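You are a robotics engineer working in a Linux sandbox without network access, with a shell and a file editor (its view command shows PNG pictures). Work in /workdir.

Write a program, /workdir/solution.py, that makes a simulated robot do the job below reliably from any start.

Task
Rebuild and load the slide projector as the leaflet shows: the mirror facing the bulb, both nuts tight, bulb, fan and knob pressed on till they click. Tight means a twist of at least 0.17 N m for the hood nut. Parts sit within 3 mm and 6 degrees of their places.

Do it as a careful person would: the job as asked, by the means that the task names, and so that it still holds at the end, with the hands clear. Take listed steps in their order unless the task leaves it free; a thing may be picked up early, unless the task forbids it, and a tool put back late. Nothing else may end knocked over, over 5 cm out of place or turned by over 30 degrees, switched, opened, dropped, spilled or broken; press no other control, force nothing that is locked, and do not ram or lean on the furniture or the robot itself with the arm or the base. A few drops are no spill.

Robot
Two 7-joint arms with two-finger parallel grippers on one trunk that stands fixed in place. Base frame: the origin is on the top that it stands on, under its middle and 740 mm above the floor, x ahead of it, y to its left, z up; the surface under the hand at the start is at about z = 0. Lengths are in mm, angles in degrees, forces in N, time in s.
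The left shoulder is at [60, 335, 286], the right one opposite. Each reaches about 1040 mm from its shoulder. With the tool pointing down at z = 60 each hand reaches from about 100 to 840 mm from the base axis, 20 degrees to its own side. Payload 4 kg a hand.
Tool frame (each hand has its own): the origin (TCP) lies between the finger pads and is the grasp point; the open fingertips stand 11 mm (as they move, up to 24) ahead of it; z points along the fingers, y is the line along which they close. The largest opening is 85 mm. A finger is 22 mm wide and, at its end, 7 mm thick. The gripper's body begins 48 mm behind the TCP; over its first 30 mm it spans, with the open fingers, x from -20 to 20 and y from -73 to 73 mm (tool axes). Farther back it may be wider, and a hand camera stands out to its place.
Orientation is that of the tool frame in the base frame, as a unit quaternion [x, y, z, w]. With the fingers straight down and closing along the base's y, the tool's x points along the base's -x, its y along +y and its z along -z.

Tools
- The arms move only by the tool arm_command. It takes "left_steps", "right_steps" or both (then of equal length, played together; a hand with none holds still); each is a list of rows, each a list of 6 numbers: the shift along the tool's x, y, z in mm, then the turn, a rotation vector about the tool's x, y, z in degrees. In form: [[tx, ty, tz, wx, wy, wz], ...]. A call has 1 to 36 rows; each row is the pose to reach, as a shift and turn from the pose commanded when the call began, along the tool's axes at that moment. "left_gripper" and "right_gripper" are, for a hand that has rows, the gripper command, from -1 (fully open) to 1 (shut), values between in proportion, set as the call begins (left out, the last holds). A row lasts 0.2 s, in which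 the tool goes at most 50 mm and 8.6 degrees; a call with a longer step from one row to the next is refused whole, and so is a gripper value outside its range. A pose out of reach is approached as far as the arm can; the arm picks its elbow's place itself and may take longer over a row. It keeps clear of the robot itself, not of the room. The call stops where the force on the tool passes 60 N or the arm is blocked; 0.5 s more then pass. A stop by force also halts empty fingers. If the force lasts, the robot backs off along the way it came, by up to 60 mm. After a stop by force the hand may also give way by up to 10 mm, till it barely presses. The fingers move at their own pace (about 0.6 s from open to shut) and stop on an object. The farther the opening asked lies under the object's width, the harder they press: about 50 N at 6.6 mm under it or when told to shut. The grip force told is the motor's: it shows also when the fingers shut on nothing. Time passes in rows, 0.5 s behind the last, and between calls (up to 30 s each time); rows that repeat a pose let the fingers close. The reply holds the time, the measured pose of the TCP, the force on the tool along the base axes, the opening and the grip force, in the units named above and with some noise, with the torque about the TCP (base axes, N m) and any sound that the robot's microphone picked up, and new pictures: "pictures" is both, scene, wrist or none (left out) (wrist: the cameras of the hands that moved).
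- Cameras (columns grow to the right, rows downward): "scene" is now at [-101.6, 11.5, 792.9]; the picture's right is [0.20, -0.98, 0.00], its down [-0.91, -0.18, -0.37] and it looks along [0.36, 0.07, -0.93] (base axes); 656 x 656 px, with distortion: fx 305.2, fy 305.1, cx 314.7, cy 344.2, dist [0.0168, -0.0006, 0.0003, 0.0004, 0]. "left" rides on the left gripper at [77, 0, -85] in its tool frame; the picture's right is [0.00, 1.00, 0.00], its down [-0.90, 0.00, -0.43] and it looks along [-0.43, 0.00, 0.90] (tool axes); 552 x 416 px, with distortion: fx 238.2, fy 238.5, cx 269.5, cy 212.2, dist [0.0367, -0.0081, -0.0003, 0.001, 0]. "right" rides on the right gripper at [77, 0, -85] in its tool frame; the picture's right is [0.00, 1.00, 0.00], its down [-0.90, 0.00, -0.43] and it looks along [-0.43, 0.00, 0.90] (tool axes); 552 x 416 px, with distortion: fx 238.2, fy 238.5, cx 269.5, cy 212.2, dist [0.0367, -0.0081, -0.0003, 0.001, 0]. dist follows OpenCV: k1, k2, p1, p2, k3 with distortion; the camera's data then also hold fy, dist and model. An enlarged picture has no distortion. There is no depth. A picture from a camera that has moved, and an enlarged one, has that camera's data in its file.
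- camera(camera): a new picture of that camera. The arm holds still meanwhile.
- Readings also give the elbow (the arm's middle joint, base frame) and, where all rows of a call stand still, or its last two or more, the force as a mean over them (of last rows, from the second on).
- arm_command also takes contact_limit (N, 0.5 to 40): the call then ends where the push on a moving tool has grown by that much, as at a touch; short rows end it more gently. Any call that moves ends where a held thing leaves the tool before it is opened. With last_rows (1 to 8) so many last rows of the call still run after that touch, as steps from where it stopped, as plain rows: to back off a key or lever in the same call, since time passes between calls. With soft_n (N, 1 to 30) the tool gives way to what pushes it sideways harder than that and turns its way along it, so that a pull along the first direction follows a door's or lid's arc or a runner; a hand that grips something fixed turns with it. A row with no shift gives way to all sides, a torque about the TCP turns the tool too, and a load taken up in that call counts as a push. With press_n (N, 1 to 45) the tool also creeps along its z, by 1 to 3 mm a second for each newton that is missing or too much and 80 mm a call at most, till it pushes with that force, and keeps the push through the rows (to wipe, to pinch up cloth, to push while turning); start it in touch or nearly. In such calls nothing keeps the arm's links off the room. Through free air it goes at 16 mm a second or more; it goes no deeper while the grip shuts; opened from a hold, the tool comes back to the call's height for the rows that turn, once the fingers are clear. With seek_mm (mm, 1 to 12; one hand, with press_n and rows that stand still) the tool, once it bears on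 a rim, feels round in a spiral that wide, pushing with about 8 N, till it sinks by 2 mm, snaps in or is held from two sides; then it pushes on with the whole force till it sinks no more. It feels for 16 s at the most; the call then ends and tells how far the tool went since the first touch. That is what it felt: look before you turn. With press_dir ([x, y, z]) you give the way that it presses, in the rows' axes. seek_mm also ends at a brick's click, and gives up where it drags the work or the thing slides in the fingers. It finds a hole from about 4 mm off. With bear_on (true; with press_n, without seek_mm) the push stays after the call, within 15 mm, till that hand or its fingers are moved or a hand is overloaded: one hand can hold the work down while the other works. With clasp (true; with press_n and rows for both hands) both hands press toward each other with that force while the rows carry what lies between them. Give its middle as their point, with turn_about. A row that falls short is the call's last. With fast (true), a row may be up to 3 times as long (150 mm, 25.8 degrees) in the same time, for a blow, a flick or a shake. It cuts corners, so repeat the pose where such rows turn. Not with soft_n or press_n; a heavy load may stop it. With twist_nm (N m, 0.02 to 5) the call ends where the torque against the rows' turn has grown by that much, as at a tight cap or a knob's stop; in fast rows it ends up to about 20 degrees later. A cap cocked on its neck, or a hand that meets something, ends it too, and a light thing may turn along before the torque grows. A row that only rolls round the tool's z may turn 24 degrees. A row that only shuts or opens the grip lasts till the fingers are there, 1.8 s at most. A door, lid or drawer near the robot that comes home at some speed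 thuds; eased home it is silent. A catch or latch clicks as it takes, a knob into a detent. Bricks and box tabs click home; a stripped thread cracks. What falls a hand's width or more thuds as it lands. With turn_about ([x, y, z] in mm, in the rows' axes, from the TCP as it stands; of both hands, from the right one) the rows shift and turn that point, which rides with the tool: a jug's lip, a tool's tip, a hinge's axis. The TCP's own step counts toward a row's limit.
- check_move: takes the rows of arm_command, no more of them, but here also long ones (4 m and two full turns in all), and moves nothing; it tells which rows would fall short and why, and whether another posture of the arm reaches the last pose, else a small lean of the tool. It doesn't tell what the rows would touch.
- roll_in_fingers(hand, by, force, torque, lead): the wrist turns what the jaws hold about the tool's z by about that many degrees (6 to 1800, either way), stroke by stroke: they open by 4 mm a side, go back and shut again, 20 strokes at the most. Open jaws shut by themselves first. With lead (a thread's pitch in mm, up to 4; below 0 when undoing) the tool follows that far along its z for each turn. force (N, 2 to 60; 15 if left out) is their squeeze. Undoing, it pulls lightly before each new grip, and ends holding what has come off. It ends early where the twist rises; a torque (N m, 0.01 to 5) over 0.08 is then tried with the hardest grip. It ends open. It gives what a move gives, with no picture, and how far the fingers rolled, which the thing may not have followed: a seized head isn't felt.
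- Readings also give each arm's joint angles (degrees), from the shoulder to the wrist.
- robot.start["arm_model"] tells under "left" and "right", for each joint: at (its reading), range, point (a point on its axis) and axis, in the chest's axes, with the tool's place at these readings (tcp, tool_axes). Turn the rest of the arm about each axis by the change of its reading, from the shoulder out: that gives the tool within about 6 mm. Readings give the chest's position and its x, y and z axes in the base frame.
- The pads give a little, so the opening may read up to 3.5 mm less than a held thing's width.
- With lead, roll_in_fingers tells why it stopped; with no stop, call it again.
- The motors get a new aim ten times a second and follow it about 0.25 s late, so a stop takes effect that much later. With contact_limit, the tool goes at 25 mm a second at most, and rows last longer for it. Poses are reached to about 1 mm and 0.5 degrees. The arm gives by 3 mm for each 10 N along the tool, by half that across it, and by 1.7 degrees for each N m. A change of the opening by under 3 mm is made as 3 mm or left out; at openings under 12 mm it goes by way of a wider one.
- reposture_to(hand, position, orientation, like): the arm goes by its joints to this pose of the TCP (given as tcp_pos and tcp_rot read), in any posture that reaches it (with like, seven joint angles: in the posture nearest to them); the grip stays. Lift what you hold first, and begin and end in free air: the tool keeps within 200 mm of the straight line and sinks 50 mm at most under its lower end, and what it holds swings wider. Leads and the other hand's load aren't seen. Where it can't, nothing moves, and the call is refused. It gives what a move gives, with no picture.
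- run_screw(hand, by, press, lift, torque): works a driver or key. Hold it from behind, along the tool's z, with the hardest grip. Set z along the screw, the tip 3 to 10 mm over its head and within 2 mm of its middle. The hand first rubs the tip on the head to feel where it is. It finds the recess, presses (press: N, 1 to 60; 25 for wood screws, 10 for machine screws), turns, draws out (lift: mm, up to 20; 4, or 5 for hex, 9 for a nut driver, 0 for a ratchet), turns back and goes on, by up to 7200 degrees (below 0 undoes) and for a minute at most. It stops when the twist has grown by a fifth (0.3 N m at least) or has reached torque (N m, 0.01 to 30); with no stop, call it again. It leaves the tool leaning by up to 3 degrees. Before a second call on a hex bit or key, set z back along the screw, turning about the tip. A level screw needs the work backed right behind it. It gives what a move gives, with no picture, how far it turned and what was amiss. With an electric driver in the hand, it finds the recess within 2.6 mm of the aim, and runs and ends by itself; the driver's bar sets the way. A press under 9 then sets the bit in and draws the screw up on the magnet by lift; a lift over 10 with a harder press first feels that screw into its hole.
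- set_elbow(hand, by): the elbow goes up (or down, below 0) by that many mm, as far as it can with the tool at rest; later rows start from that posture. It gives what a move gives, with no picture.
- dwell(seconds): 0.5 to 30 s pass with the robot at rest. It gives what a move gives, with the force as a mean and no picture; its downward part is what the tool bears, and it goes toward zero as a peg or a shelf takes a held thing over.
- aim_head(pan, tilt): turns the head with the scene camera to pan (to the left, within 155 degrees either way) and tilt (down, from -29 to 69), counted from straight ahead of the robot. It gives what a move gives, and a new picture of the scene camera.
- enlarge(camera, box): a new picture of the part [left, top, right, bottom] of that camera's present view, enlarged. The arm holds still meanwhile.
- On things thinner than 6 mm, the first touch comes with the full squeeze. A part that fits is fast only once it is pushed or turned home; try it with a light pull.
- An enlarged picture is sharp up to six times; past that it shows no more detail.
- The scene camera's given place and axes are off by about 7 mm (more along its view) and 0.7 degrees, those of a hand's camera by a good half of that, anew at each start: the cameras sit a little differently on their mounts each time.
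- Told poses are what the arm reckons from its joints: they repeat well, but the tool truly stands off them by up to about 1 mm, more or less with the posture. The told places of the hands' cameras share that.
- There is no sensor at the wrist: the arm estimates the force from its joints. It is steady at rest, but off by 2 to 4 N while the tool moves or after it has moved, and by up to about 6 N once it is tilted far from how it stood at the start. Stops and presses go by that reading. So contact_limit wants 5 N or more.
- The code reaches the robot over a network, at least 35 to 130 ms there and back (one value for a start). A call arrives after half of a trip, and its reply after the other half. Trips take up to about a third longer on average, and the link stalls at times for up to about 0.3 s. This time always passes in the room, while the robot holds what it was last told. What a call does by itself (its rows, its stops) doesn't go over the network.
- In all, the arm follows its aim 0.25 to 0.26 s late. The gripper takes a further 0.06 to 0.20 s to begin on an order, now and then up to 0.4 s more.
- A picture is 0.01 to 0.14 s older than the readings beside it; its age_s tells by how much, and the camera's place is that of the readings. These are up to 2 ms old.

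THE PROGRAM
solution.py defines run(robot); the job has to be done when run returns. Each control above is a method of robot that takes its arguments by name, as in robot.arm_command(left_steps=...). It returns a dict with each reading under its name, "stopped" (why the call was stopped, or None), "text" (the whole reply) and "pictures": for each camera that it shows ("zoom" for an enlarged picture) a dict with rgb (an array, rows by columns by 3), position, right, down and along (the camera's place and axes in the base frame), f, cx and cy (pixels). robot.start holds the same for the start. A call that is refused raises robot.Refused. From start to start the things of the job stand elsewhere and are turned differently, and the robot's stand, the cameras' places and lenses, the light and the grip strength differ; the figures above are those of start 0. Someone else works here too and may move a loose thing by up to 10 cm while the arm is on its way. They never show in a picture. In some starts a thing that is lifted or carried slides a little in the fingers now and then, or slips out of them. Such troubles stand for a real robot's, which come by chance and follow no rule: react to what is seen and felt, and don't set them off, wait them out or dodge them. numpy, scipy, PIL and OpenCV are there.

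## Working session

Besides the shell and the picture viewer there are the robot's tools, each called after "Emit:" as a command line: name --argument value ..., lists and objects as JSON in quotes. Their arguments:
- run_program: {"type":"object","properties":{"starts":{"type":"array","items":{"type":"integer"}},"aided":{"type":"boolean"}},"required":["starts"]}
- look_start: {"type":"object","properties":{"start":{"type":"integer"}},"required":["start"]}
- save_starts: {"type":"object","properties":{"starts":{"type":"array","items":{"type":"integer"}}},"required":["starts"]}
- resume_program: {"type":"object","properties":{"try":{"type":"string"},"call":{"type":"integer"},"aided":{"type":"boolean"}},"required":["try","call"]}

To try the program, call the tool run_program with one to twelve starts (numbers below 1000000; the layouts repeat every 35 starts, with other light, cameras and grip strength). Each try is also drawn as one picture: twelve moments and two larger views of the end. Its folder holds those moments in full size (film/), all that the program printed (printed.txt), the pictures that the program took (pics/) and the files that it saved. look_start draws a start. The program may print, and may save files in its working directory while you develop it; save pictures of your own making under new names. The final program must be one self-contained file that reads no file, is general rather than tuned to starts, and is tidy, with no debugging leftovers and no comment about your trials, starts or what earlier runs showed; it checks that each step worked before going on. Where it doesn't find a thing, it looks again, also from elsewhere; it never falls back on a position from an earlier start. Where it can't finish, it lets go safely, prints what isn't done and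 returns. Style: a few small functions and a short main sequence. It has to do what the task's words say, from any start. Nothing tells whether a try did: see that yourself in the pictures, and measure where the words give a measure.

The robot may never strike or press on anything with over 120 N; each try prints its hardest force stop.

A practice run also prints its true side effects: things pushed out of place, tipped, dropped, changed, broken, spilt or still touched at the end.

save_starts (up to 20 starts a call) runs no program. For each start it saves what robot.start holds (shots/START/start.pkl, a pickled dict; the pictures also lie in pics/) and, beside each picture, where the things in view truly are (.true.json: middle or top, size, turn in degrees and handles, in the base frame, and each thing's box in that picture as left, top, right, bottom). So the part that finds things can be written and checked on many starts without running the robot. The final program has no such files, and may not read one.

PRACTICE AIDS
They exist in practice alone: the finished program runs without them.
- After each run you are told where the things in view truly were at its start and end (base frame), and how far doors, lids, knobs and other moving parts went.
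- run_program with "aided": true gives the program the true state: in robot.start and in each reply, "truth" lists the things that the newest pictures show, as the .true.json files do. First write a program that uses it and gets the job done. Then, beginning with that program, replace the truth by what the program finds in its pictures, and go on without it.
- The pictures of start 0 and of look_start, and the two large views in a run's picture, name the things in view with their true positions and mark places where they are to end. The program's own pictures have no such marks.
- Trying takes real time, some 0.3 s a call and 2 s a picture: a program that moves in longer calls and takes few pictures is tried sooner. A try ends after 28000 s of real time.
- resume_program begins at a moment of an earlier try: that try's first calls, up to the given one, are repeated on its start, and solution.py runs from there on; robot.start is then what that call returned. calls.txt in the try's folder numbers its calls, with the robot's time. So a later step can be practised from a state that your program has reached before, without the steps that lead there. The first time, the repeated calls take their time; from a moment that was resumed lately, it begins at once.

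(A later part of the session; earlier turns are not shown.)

View /workdir/tmp/m.jpg

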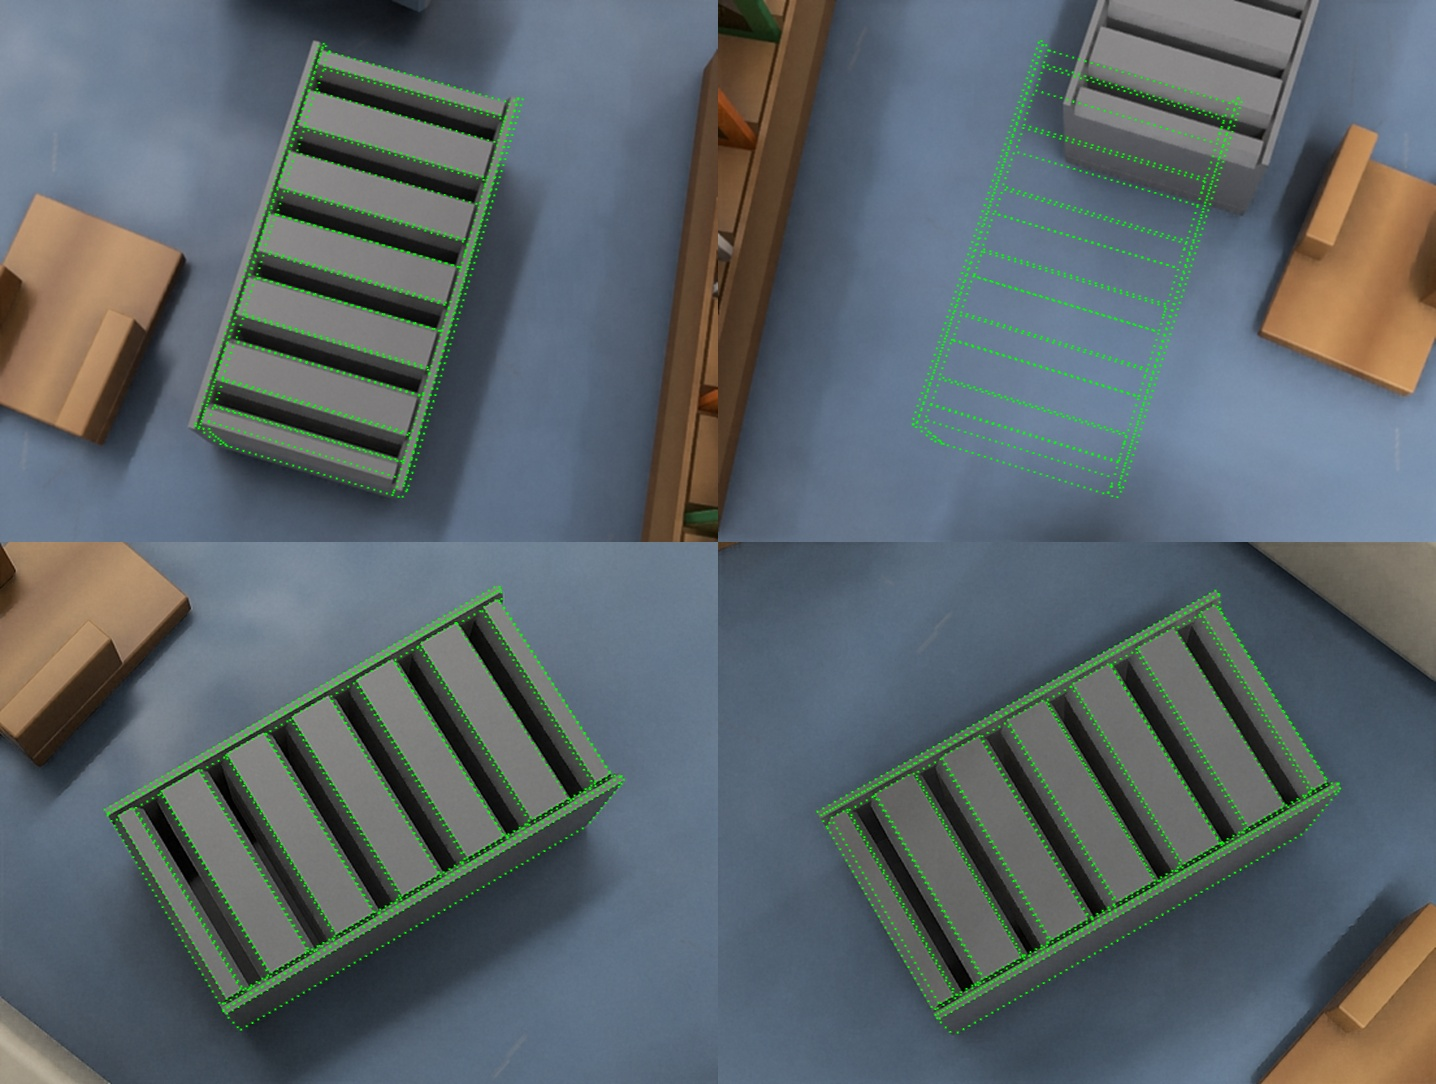

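```bash
cd /workdir; ls; wc -l src/*.py; cat build.py; cat src/a_geo.py
```

```text
__pycache__
ba.py
bodyP.pkl
build.py
calib.pkl
devv.py
dm
ed.py
eng.py
fitbody.py
fitparts.py
gt.pkl
kin.py
lg
lib0.py
mkstates.py
mont.py
pics
runs
shots
sm
solution.py
src
start0
t1.py
t10.py
t11.py
t12.py
t13.py
t14.py
t15.py
t16.py
t17.py
t2.py
t3.py
t4.py
t5.py
t6.py
t7.py
t8.py
t9.py
tmp
views2.pkl
x1.py
x2.py
x3.py
   84 src/a_geo.py
  203 src/b_shapes.py
  254 src/c_vision.py
  218 src/d_things.py
  117 src/e_arms.py
  303 src/f_job.py
   93 src/z_dev.py
 1272 total
import sys,glob,re
# build.py final | build.py dev [extra.py]
src=''.join(open(f).read() for f in sorted(glob.glob('/workdir/src/[a-y]_*.py')))
if sys.argv[1]=='final':
    src=''.join(l for l in src.splitlines(True) if not l.rstrip().endswith('#dev'))
else:
    src+=open('/workdir/src/z_dev.py').read()
    for f in sys.argv[2:]: src+='\n\n'+open(f).read()
open('/workdir/solution.py','w').write(src)
compile(src,'solution.py','exec'); print(len(src.splitlines()),'lines')
"""Rebuild and load the slide projector. Lengths are in mm, angles in degrees, poses 4 x 4 matrices."""
import itertools
from functools import cached_property, lru_cache

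import cv2
import numpy as np
from numpy.linalg import inv, norm
from scipy.ndimage import maximum_filter1d
from scipy.optimize import linear_sum_assignment
from scipy.spatial.transform import Rotation


class Trouble(Exception):
    """A step did not go as planned."""


# ---------------------------------------------------------------- poses

def shift(x=0, y=0, z=0):
    T = np.eye(4)
    T[:3, 3] = x, y, z
    return T


def twist(v):
    """The pose with shift v[:3] and rotation vector v[3:]."""
    T = shift(*v[:3])
    T[:3, :3] = cv2.Rodrigues(np.radians(np.array(v[3:], float)))[0]
    return T


def untwist(T):
    return np.r_[T[:3, 3], Rotation.from_matrix(T[:3, :3]).as_rotvec(degrees=True)]


def turn(x=0, y=0, z=0):
    return twist([0, 0, 0, x, y, z])


def at(point, T=np.eye(4)):
    """The orientation of T, placed at point."""
    T = T.copy()
    T[:3, 3] = point
    return T


def apply(T, points):
    return np.asarray(points) @ T[:3, :3].T + T[:3, 3]


def down(yaw=0, tilt=0):
    """The tool pointing down, turned by yaw and leaning by tilt about its closing line."""
    return turn(z=yaw) @ turn(y=180 + tilt)


UPPER_ARM, FOREARM, HAND = 421, 314.4, 309.5


def shoulder(side):
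    return np.array([60, 335 * side, 286])


def wrist(side, T):
    """The way from the shoulder to the wrist for the tool at T."""
    return T[:3, 3] - HAND * T[:3, 2] - shoulder(side)


def joints(side, T):
    """The joint angles that reach T with the elbow up."""
    x, y, z = wrist(side, T)
    span = np.clip(norm([x, y, z]), 120, 735)
    heading = np.degrees(np.arctan2(y, x))
    bend = 180 - np.degrees(np.arccos((UPPER_ARM ** 2 + FOREARM ** 2 - span ** 2) / (2 * UPPER_ARM * FOREARM)))
    lift = np.degrees(np.arctan2(norm([x, y]), z) - np.arccos((UPPER_ARM ** 2 + span ** 2 - FOREARM ** 2) / (2 * UPPER_ARM * span)))
    R = inv(turn(z=heading) @ turn(y=lift + bend)) @ T @ turn(z=180)
    a, b, c = np.degrees([np.arctan2(R[1, 2], R[0, 2]), np.arccos(np.clip(R[2, 2], -1, 1)), np.arctan2(R[2, 1], -R[2, 0])])
    return np.array([-side * heading, lift, 0, bend, side * a, b, side * c])


def tool_pose(side, q):
    """The tool's pose at joint angles q."""
    elbow = shift(*shoulder(side)) @ turn(z=-side * q[0]) @ turn(y=q[1]) @ shift(z=UPPER_ARM) @ turn(z=side * q[2])
    return (elbow @ turn(y=q[3]) @ shift(z=FOREARM) @ turn(z=side * q[4]) @ turn(y=q[5])
            @ turn(z=side * q[6] + 180) @ shift(z=HAND))
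```

```bash
cd /workdir; cat src/b_shapes.py src/c_vision.py
```

```text
# ---------------------------------------------------------------- shapes

class Shape:
    """Painted quads, with the edges between them and the normals on both sides of each edge."""

    def __init__(self, *arrays):
        self.quads, self.normals, self.paints, self.edges, self.sides, self.marked = self.arrays = arrays

    def __add__(self, other):
        return union([self, other])

    def moved(self, T):
        R = T[:3, :3].T
        return Shape(apply(T, self.quads), self.normals @ R, self.paints, apply(T, self.edges), self.sides @ R, self.marked)

    @cached_property
    def corners(self):
        """The outermost points."""
        points = self.quads.reshape(-1, 3)
        return np.unique(points[(points @ np.transpose(list(itertools.product((-1, 0, 1), repeat=3)))).argmax(0)], axis=0)

    def painted(self, paint):
        return Shape(self.quads, self.normals, np.full(len(self.paints), paint), *self.arrays[3:])

    def scatter(self, count=None, gap=None):
        """Points spread over the surface, with their normals and paints."""
        a, b, c, d = self.quads.transpose(1, 0, 2)
        area = np.cumsum(norm(np.cross(c - a, d - b), axis=1) / 2)
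        count = count or int(area[-1] / gap ** 2)
        face = np.searchsorted(area, (np.arange(count) + .5) / count * area[-1])
        u, v = (np.arange(count) * [[.7548777], [.5698403]] % 1)[..., None]
        points = (a[face] * (1 - u) + b[face] * u) * (1 - v) + (d[face] * (1 - u) + c[face] * u) * v
        return points, self.normals[face], self.paints[face]


def union(shapes):
    return Shape(*map(np.concatenate, zip(*(shape.arrays for shape in shapes))))


def skin(rings, paints):
    """The surface over a stack of rings of points, with one paint or one for each band."""
    rings = np.array(rings, float)
    ahead = np.roll(rings, -1, 1)
    quads = np.stack([rings[:-1], ahead[:-1], ahead[1:], rings[1:]], 2)
    N = np.cross(quads[:, :, 2] - quads[:, :, 0], quads[:, :, 3] - quads[:, :, 1])
    N /= norm(N, axis=2, keepdims=True)
    paints = np.broadcast_to(np.array(paints.split())[:, None], N.shape[:2])
    edges = np.r_[np.stack([rings[:-1], rings[1:]], 2), np.stack([rings, ahead], 2)]
    sides = np.r_[np.stack([np.roll(N, 1, 1), N], 2), np.stack([np.r_[N[:1], N], np.r_[N, N[-1:]]], 2)]
    marked = (sides[:, :, 0] * sides[:, :, 1]).sum(2) < .8
    marked[len(N):] |= np.r_[paints, [[''] * N.shape[1]]] != np.r_[[[''] * N.shape[1]], paints]
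    real = norm(edges[:, :, 0] - edges[:, :, 1], axis=2) > 1e-3
    return Shape(quads.reshape(-1, 4, 3), N.reshape(-1, 3), paints.ravel(), edges[real], sides[real], marked[real])


def lathe(profile, paints, n=32):
    """A body of revolution about z; the profile of (radius, height) runs up the outside."""
    a = np.linspace(0, 2 * np.pi, n, endpoint=False)
    return skin([np.c_[r * np.cos(a), r * np.sin(a), z + 0 * a] for r, z in profile], paints)


def slab(x, y, profile, paints):
    """Like lathe, for a rectangle of half sizes x and y; the profile gives (inset, height)."""
    corners = np.array([[1, 1], [-1, 1], [-1, -1], [1, -1]])
    return skin([np.c_[corners * np.maximum([x - inset, y - inset], 0) * (inset < 99), [z] * 4] for inset, z in profile], paints)


def block(x0, x1, y0, y1, z0, z1, paint):
    return slab((x1 - x0) / 2, (y1 - y0) / 2, [(99, z0), (0, z0), (0, z1), (99, z1)], paint).moved(shift((x0 + x1) / 2, (y0 + y1) / 2))


def ridge(x0, x1, y0, y1, z0, z1, bevels, paint):
    """A block without a bottom, whose top is bevelled at its (x0, x1, y0, y1) sides."""
    foot = np.array([x0, x1, y0, y1], float)
    top = foot + np.multiply(bevels, [1, -1, 1, -1])
    levels = (foot, z0), (foot, z1 - 1.6 * max(bevels)), (top, z1), (np.repeat([x0 + x1, y0 + y1], 2) / 2, z1)
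    return skin([np.c_[r[[1, 0, 0, 1]], r[[3, 3, 2, 2]], [z] * 4] for r, z in levels], paint)


def twice(shape):
    return shape + shape.moved(turn(z=180))


def tray(length, width, height, slots, gap, paint):
    """Side walls and the dividers between slots, for a rack or the magazine."""
    ends = np.r_[-length, np.repeat(slots, 2) + np.tile([-gap, gap], len(slots)), length].reshape(-1, 2)
    dividers = union(ridge(a, b, 3 - width, width - 3, 0, height, (2, 2, 0, 0), paint) for a, b in ends)
    return dividers + twice(ridge(-length, length, width - 3, width, 0, height, (0, 0, 1.8, 0), paint))


def plate(thickness, size, paint, back, front):
    """A square frame that stands across x, with a flat pane on each face."""
    t, s = thickness / 2, size / 2
    return (block(-s, s, -s, s, -t, t, paint) + back.moved(turn(x=180) @ shift(z=t + .05))
            + front.moved(shift(z=t + .05))).moved(turn(y=90))


def disc(radius, paint):
    return lathe([(radius, 0), (0, 0)], paint, 24)


def patch(x, y, paint):
    return slab(x, y, [(0, 0), (99, 0)], paint)


ALONG_X = turn(y=90)
AXIS = 40
FAN_SHAFT, SOCKET, KNOB_SHAFT, FRAME = (-116, AXIS), (-49, AXIS), (99, -55), (-36, -56)
STUDS = (-135, 74), (15, 3)
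OPTIC_SLOTS = -77, -21, 3, 27
SLIDE_SLOTS = np.arange(-45, 46, 18)

SHAFT = lathe([(8, 40), (8, 44), (3, 44), (3, 54), (2, 55), (0, 55)], 'grey grey steel steel steel', 20)
POSTS = twice(ridge(-6.43, 6.43, 23.5, 26.57, 40, 60, (0, 0, 1.2, 0), 'steel')
              + ridge(3.35, 6.43, 19.5, 23.5, 40, 60, (1.2, 0, 0, 0), 'steel')
              + ridge(-6.43, -3.35, 19.5, 23.5, 40, 60, (0, 1.2, 0, 0), 'steel'))
BASE = slab(150, 95, [(0, 1), (0, 36.5), (.9, 38.7), (2.2, 39.7), (4, 40), (99, 40)], 'beige')
FITTINGS = union([
    SHAFT.moved(shift(*FAN_SHAFT)), SHAFT.moved(shift(*KNOB_SHAFT)),
    lathe([(11, 40), (11, 48), (6.25, 48), (6.25, 40), (0, 40)], 'white white any any').moved(shift(*SOCKET)),
    *(POSTS.moved(shift(x, AXIS)) for x in OPTIC_SLOTS),
    *(lathe([(2.8, 40), (2.8, 114), (2, 115), (0, 115)], 'steel', 16).moved(shift(*stud)) for stud in STUDS),
    block(49, 55, 10, 22, 40, 94, 'grey'), block(49, 55, 58, 70, 40, 94, 'grey'),
    block(49, 55, 22, 58, 79, 94, 'grey'), block(49, 55, 22, 58, 40, 51, 'grey'),
    lathe([(20.45, 73.1), (25.2, 73.1), (25.2, 109.2), (20.45, 109.2), (20.45, 73.1)], 'grey').moved(shift(0, AXIS, 65) @ ALONG_X),
    slab(59.8, 33.2, [(0, 40), (0, 48), (2.5, 48), (4, 46.5), (4, 40)], 'grey').moved(shift(*FRAME))])

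FAN = lathe([(0, 0), (22, 0), (22, 3), (8, 3), (8, 31), (7, 32), (0, 32)], 'orange') + union(
    block(8, 21.5, -.7, .7, 3, 15, 'orange').moved(turn(z=45 * i)) for i in range(8))
BULB = lathe([(0, 0), (4, 0), (6, 2), (6, 14), (9, 18), (9, 42), (7, 46), (0, 46)], 'steel steel steel cream cream cream cream')
KNOB = lathe([(0, 0), (14, 0), (14, 16.5), (12.5, 18), (10, 18), (0, 18)], 'black black black black steel')
NUT = lathe([(3.3, 0), (7, 0), (7, 4), (12.3, 4), (12.3, 14), (3.3, 14), (3.3, 0)], 'brass brass brass brass brass any')
LENS = lathe([(0, -35), (18.5, -35), (20, -33.5), (20, 9), (23.45, 9), (23.45, 34), (22.45, 35), (17.8, 35), (0, 35)],
             'steel steel steel black black black black any').moved(ALONG_X)
HOOD_HOLES = union(disc(3.8, 'black').moved(shift(*hole, 62.05)) for hole in ((-81.5, 34), (68.5, -37)))
HOOD = union([
    block(-94.75, 94.75, -47.1, 47.1, 59, 62, 'grey'), block(-94.75, -91.75, -44.1, 44.1, 0, 59, 'grey'),
    block(-94.75, 94.75, 44.1, 47.1, 0, 59, 'grey'), block(-94.75, 94.75, -47.1, -44.1, 0, 59, 'grey'),
    slab(30, 12, [(0, 62), (0, 80), (99, 80)], 'any white'),
    *(patch(1.75, 8.4, 'black').moved(shift(6.75 * i - 23.6, 0, 80.05)) for i in range(8)),
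    HOOD_HOLES])
MAGAZINE = tray(55, 28.55, 25.7, SLIDE_SLOTS, 1.9, 'pale') + union(
    patch(3.5, 25.5, 'black').moved(shift(x, 0, 25)) for x in SLIDE_SLOTS)
SLIDES = {colour: plate(3, 50, colour, patch(12, 18, 'any'), patch(12, 18, 'any'))
          for colour in ('white', 'blue', 'yellow', 'green', 'red', 'orange')}
MIRROR = plate(6, 46, 'red', disc(18, 'black'), disc(18, 'any'))
FILTER = plate(6, 46, 'green', disc(18, 'any'), disc(18, 'any'))
CONDENSER = plate(6, 46, 'black', disc(18, 'any'), disc(18, 'any'))
SLIDE_RACK_SLOTS, OPTIC_RACK_SLOTS = np.arange(-80, 81, 32), np.arange(-54, 55, 36)
SLIDE_RACK = tray(93.7, 28.5, 20, SLIDE_RACK_SLOTS, 1.9, 'wood')
OPTIC_RACK = tray(73.5, 26.5, 20, OPTIC_RACK_SLOTS, 3.4, 'wood')
STAND = lathe([(22, 0), (22, 5), (12, 5), (12, 14), (6, 14), (0, 14)], 'wood wood wood wood any')
CRADLE = block(-30.7, 30.7, -23.7, 23.7, 0, 4, 'wood') + union(block(-30.7, 5, y, y + 8, 4, 14, 'wood') for y in (-23.7, 15.7))
LEAFLET = slab(1.5, 212, [(0, z) for z in np.linspace(0, 302, 16)], 'paper').moved(turn(y=30)) + block(3, 200, -212, 212, 0, 2, 'paper')
MAST = -25, 0
TRUNK = union([lathe([(50, 0), (50, 75), (0, 75)], 'any', 16), block(-60, 45, -30, 30, 75, 130, 'any'),
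               lathe([(25, 130), (25, 700)], 'any', 8).moved(shift(*MAST)),
               *(lathe([(48, 0), (52, 330), (0, 330)], 'any', 16).moved(shift(60, y)) for y in (-335, 335))])


def fingertip(opening):
    """How far the fingers end ahead of the TCP."""
    return np.interp(opening, [0, 25, 45, 60, 75, 85], [24, 24, 22, 19, 15, 11])


def hand_boxes(opening):
    """Boxes round the fingers, gripper, camera and wrist in the tool frame, as x0, x1, y0, y1, z0, z1."""
    h, tip = opening / 2, fingertip(opening)
    finger = [(-11, 11, h, h + 7, tip - 38, tip), (-7.5, 7.5, h + 7, h + 13, tip - 40, tip - 6),
              (-18, 18, h, h + 31, tip - 55, tip - 38), (-20, 20, 0, 62 + h / 3, -90, tip - 47)]
    return np.array(finger + [(a, b, -d, -c, e, f) for a, b, c, d, e, f in finger]
                    + [(-46, 46, -46, 46, -350, -85), (-57, 98, -18, 18, -117, -80), (0, 80, -45, 45, -165, -135)])


@lru_cache
def hand_points(opening):
    """Points all over the hand in the tool frame, close-set on the fingers."""
    boxes = [block(*box, 'any') for box in hand_boxes(opening)]
    return np.vstack([np.r_[box.corners, box.scatter(gap=2.5 if box.corners[:, 2].max() > -22 else 7)[0]] for box in boxes])


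class Relief:
    """How high a shape stands over the table, in cells of 1 mm, with margins of several widths round it."""
    CORNER, SIZE, MARGINS = (-300, -1000), (1300, 2000), (0, 1, 3, 8, 15)

    def __init__(self, shape):
        heights = np.zeros(self.SIZE[::-1], np.float32)
        tops = shape.quads[..., 2].max(1)
        for i in np.argsort(tops):
            cv2.fillConvexPoly(heights, np.int32((shape.quads[i, :, :2] - self.CORNER) * 16), float(tops[i]), shift=4)
        self.heights = {margin: cv2.dilate(heights, cv2.getStructuringElement(cv2.MORPH_ELLIPSE, (2 * margin + 1,) * 2))
                        for margin in self.MARGINS}

    def cells(self, points):
        return tuple(np.clip(points[:, :2] - self.CORNER + .5, 0, np.subtract(self.SIZE, 1)).astype(int).T[::-1])

    def under(self, points, margin):
        return self.heights[margin][self.cells(points)]

    def clearance(self, points, margin):
        return (points[:, 2] - self.under(points, margin)).min()


# ---------------------------------------------------------------- pictures

CAMERA = shift(77, 0, -85) @ turn(y=-25.55) @ turn(z=90)
RANDOM = np.random.default_rng(0)
PAINTS = {  # mean and spread of brightness, warmth and greenness, counted from the blue mat's
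    'any': (0, 99, 0, 99, 0, 99), 'mat': (-.1, .5, 0, .1, 0, .04),
    'beige': (.15, .4, .5, .06, .03, .03), 'paper': (.2, .6, .45, .08, .02, .04),
    'grey': (-.35, .35, .31, .06, -.01, .03), 'pale': (0, .3, .32, .06, 0, .03), 'black': (-1.1, .45, .35, .2, -.01, .05),
    'white': (.3, .45, .44, .12, 0, .04), 'cream': (.5, .3, .47, .08, .03, .03), 'steel': (.25, .55, .37, .12, 0, .03),
    'wood': (-.4, .45, 1, .17, .04, .05), 'brass': (0, .8, 1.3, .55, .3, .14), 'orange': (-.5, .6, 1.8, .35, .03, .1),
    'green': (-.6, .6, .45, .25, .38, .16), 'red': (-.6, .6, 1.35, .25, -.28, .12),
    'blue': (-.5, .6, -.4, .25, -.08, .08), 'yellow': (-.2, .6, 1.7, .35, .42, .14), 'glare': (.85, .3, .45, .2, .05, .08)}


def paint_numbers(paints):
    return np.array([list(PAINTS).index(paint) for paint in paints], int)


def tones(rgb):
    """Brightness, warmth and greenness of colours."""
    return np.log(rgb + 6) @ np.float32([[1 / 3, 1, -.5], [1 / 3, 0, 1], [1 / 3, -1, -.5]])


def mat_tone(pictures):
    """The tone of the mat, the bluest thing in pictures of the table."""
    seen = np.vstack([tones(picture.rgb[::8, ::8]).reshape(-1, 3) for picture in pictures])
    return np.median(seen[seen[:, 1] < np.percentile(seen[:, 1], 35)], 0)


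class Picture:
    """An enlarged picture of a hand camera, with the state of the hand that carried it."""

    def __init__(self, data, arm):
        self.arm, self.f, self.centre = arm, data['f'], np.array([data['cx'], data['cy']])
        self.rgb = cv2.GaussianBlur(data['rgb'].astype(np.float32), (0, 0), .8)
        axes = np.eye(4)
        axes[:3, :3] = Rotation.from_matrix(np.transpose([data['right'], data['down'], data['along']])).as_matrix()
        self.tool = at(arm.pose[:3, 3], axes @ inv(CAMERA))
        self.fingers = union(block(*box, 'any') for box in hand_boxes(arm.opening)[[0, 1, 2, 4, 5, 6]] + [-1, 1] * 3)
        self.expect([])

    @property
    def view(self):
        """From the base frame to the camera's."""
        return inv(self.tool @ self.arm.eye)

    @cached_property
    def fits(self):
        """How well each paint fits each pixel, from 0 to 1."""
        seen = tones(self.rgb) - self.arm.mat
        fits = {name: np.exp(-np.square((seen - np.float32(paint[::2])) / np.float32(paint[1::2])) @ np.float32([.3] * 3))
                for name, paint in PAINTS.items()}
        fits['brass'] = np.maximum(fits['brass'], .8 * fits['glare'])
        return np.array(list(fits.values()), np.float16)

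    def explained(self, row, column):
        return self.fits[self.paint[row, column], row, column]

    def pixels(self, points):
        return points[..., :2] / np.maximum(points[..., 2:], 1) * self.f + self.centre

    def inside(self, pixels):
        height, width = self.rgb.shape[:2]
        return (pixels[..., 0] > 2) & (pixels[..., 1] > 2) & (pixels[..., 0] < width - 3) & (pixels[..., 1] < height - 3)

    def lookup(self, points):
        """The rows and columns of points in the camera's frame, and whether they are in free sight."""
        pixels = self.pixels(points)
        inside = self.inside(pixels)
        column, row = np.moveaxis((pixels * inside[..., None] + .5).astype(int), -1, 0)
        return row, column, inside & (points[..., 2] < self.depth[row, column] + 2)

    def expect(self, shapes):
        """Draw the depth and the paint that the fingers and these shapes in the base frame should show."""
        size = np.array(self.rgb.shape[1::-1])
        self.depth, self.paint = np.full(size[::-1], 1e4, np.float32), np.zeros(size[::-1], int)
        seen = union([self.fingers.moved(self.tool), *shapes]).moved(self.view)
        corners, distance = self.pixels(seen.quads), (seen.normals * seen.quads[:, 0]).sum(1)
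        low, high = np.clip(corners.min(1), 0, size).astype(int), np.clip(corners.max(1) + 2, 0, size).astype(int)
        for i in np.flatnonzero((distance < -.1) & (high > low).all(1) & (seen.quads[..., 2].min(1) > 5)):
            area = np.s_[low[i, 1]:high[i, 1], low[i, 0]:high[i, 0]]
            row, column = np.ogrid[area]
            slope = seen.normals[i] @ [[1, 0, -self.centre[0]], [0, 1, -self.centre[1]], [0, 0, self.f]]
            depth = distance[i] * self.f / np.minimum(slope[0] * column + slope[1] * row + slope[2], -1e-6)
            mask = cv2.fillConvexPoly(np.zeros(depth.shape, np.uint8), np.int32((corners[i] - low[i]) * 16), 1, shift=4)
            mask = (mask > 0) & (depth < self.depth[area])
            self.depth[area][mask], self.paint[area][mask] = depth[mask], list(PAINTS).index(seen.paints[i])


def hidden(points, shape):
    """Which points the shape hides from a camera at the origin."""
    depth = (shape.normals * shape.quads[:, 0]).sum(1)
    quads, normals, depth = shape.quads[depth < 0], shape.normals[depth < 0], depth[depth < 0]
    behind = (1 - depth / np.minimum(points @ normals.T, -1e-9)) * norm(points, axis=1)[:, None] > .4
    for i in range(4):
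        behind &= points @ np.cross(quads[:, i], quads[:, i - 3]).T <= 1e-7
    return behind.any(1)


def outline(picture, shape, T):
    """Points on the edges of shape that show when it is at T in the camera's frame, and the normals there."""
    seen = shape.moved(T)
    front = (seen.sides * seen.edges[:, :1]).sum(2) < 0
    shows = (front[:, 0] != front[:, 1]) | (front[:, 0] & shape.marked)
    edges = seen.edges[shows & (seen.edges[:, :, 2].min(1) > 20)]
    ends = picture.pixels(edges)
    run = ends[:, 1] - ends[:, 0]
    length = np.r_[0, np.cumsum(norm(run, axis=1))]
    marks = np.arange(2, length[-1], 5)
    edge = np.searchsorted(length, marks) - 1
    share = ((marks - length[edge]) / np.diff(length)[edge])[:, None]
    points = edges[edge, 0] * (1 - share) + edges[edge, 1] * share
    keep = np.flatnonzero(picture.lookup(points)[2])
    keep = keep[~hidden(points[keep], seen)]
    run = run[edge[keep]]
    return apply(inv(T), points[keep]), run[:, ::-1] * [1, -1] / norm(run, axis=1, keepdims=True)


def nearest_edges(picture, pixels, across, reach):
    """How far across from each pixel the picture has an edge, and how clear that edge is."""
    steps = np.arange(-reach - 1.5, reach + 1.6, .5)
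    line = pixels[:, None] + across[:, None] * steps[:, None]
    along = across[:, None, ::-1] * [1.5, -1.5]
    colours = sum(cv2.remap(picture.rgb, (line + k * along).astype(np.float32), None, cv2.INTER_LINEAR,
                            borderMode=cv2.BORDER_REPLICATE) for k in (-1, 0, 1)) / 3
    slope = norm(colours[:, 4:] - colours[:, :-4], axis=2)
    before, here, after = slope[:, :-2], slope[:, 1:-1], slope[:, 2:]
    merit = (here > before) * (here >= after) * np.sqrt(here) * np.exp(-(steps[3:-3] / reach) ** 2)
    best = np.arange(len(pixels)), merit.argmax(1)
    offset = steps[3:-3][best[1]] + .25 * (before - after)[best] / np.minimum((before - 2 * here + after)[best], -1e-6)
    return offset, np.clip((here[best] - 5) / 12, 0, 1) * (merit[best] > 0)


def align(shape, pictures, place, spread, reaches):
    """Fit the edges of shape to the pictures.

    place(x, picture) is the shape's pose in the camera's frame, for parameters x that lie within about
    spread of zero. reaches are the distances in mm to look for edges, round by round. Gives x, its
    covariance and the share of the outline that was found.
    """
    x, prior = np.zeros(len(spread)), np.diag(1. / np.square(spread))
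    for reach in reaches:
        rows = []
        for picture in pictures:
            points, across = outline(picture, shape, place(x, picture))
            if len(points):
                seen = apply(place(x, picture), points)
                pixels = picture.pixels(seen)
                span = np.clip(reach * picture.f / np.median(seen[:, 2]), 2, 30)
                slopes = [((picture.pixels(apply(place(x + step, picture), points)) - pixels) * across).sum(1) * 1e3
                          for step in np.eye(len(x)) * 1e-3]
                rows.append(np.c_[(*slopes, *nearest_edges(picture, pixels, across, span), [span] * len(points))])
        if not rows:
            return x, inv(prior), 0
        rows = np.vstack(rows)
        J, (offset, clear, span), step = rows[:, :-3], rows[:, -3:].T, 0 * x
        for k in range(8):
            weight = clear / (1 + ((offset - J @ step) / (span * (.25 + .5 ** (k + 1)))) ** 2) ** 2 / 4
            certainty = J.T @ (J * weight[:, None]) + prior
            step = np.linalg.solve(certainty, J.T @ (weight * offset) - prior @ x)
        x = x + step
    return x, inv(certainty), (clear * (abs(offset - J @ step) < span / 2)).sum() / (len(clear) + 8)


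def likeness(shape, poses, pictures, count, exact=False):
    """For each pose, how much better the shape there explains the pictures' colours than what was expected."""
    points, normals, paints = shape.scatter(count)
    points, normals, paints = (a[paints != 'any'] for a in (np.float32(points), np.float32(normals), paints))
    paints = paint_numbers(paints)
    gain, weight = np.zeros((2, len(poses)))
    for picture in pictures:
        T = np.float32(picture.view @ poses)
        near = np.flatnonzero(picture.inside(picture.pixels(T[:, :3, :3] @ points.mean(0) + T[:, :3, 3])) | (len(T) < 999))
        R = T[near, :3, :3].transpose(0, 2, 1)
        seen = points @ R + T[near, None, :3, 3]
        row, column, free = picture.lookup(seen)
        if exact:
            free &= [~hidden(S, shape.moved(U)) for S, U in zip(seen, T)]
        facing = np.maximum(-(normals @ R * seen).sum(2) / seen[..., 2], 0) * free
        better = (picture.fits[paints, row, column] - picture.explained(row, column)) * (picture.paint[row, column] > 0)
        gain[near] += (facing * better).sum(1)
        weight[near] += facing.sum(1)
    return gain / (weight + .05 * len(points))


def spill(shape, poses, pictures):
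    """For each pose, how much of what lies just outside the shape's outline is not as expected."""
    compass = np.array([(np.cos(a), np.sin(a)) for a in np.arange(.1, 6.3, np.pi / 6)])
    odd, total = np.zeros((2, len(poses)))
    for picture in pictures:
        T = picture.view @ poses
        seen = shape.corners @ T[:, :3, :3].transpose(0, 2, 1) + T[:, None, :3, 3]
        rim = np.take_along_axis(seen, (picture.pixels(seen) @ compass.T).argmax(1)[..., None], 1)
        row, column, free = picture.lookup(rim + np.c_[compass * 4, [0] * len(compass)])
        odd += (free * (1 - picture.explained(row, column))).sum(1)
        total += free.sum(1)
    return (odd + 1) / (total + 2)


def jitter(poses, middle, spread):
    """The poses, shifted and turned at random about the shape's middle along the base's axes."""
    steps = RANDOM.normal(size=(len(poses), 6)) * spread
    R = Rotation.from_rotvec(steps[:, 3:], degrees=True).as_matrix() @ poses[:, :3, :3]
    poses = poses.copy()
    poses[:, :3, 3] += steps[:, :3] + (poses[:, :3, :3] - R) @ middle
    poses[:, :3, :3] = R
    return poses


def distinct(poses, rating, middle, gap, count):
    """The best poses, leaving out near copies of better ones."""
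    places, best, left = poses[:, :3, :3] @ middle + poses[:, :3, 3], [], np.argsort(-rating)
    while len(left) and len(best) < count:
        best.append(left[0])
        turned = norm(poses[left, :3, :3] - poses[left[0], :3, :3], axis=(1, 2)) > 1
        left = left[turned | (norm(places[left] - places[left[0]], axis=1) > gap)]
    return poses[best]


def search(shape, seeds, pictures, spread):
    """The likeliest few poses of shape, bred from the seeds by steps of about spread."""
    middle = shape.corners.mean(0)
    for count, keep in ((16, 15000), (80, 900)):
        if len(seeds) > keep:
            parts = np.array_split(seeds, len(seeds) // 9999 + 1)
            seeds = seeds[np.argsort(-np.concatenate([likeness(shape, part, pictures, count) for part in parts]))[:keep]]

    def rate(poses):
        return likeness(shape, poses, pictures, 400) - spill(shape, poses, pictures) / 2

    poses = distinct(seeds, rate(seeds), middle, 4 * spread[0], 10)
    for scale in (1, 1, .6, .6, .3, .3, .15):
        brood = jitter(np.repeat(poses, 30, 0), middle, np.multiply(spread, scale))
        brood[::30] = poses
        rating = rate(brood).reshape(-1, 30)
        poses = brood[np.arange(0, len(brood), 30) + rating.argmax(1)]
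    return distinct(poses, rating.max(1), middle, 2 * spread[0], 4)


def vote(points, pictures, measure):
    """The mean of measure(picture, row, column) over the pictures that show each point."""
    total, count = np.zeros((2, *points.shape[:-1]))
    for picture in pictures:
        row, column, free = picture.lookup(apply(picture.view, points))
        total += free * measure(picture, row, column)
        count += free
    return total / np.maximum(count, 1)


def grid(low, high, step, z=0):
    x, y = np.meshgrid(np.arange(low[0], high[0], step), np.arange(low[1], high[1], step), indexing='ij')
    return np.stack([x, y, np.full(x.shape, z)], -1)
```

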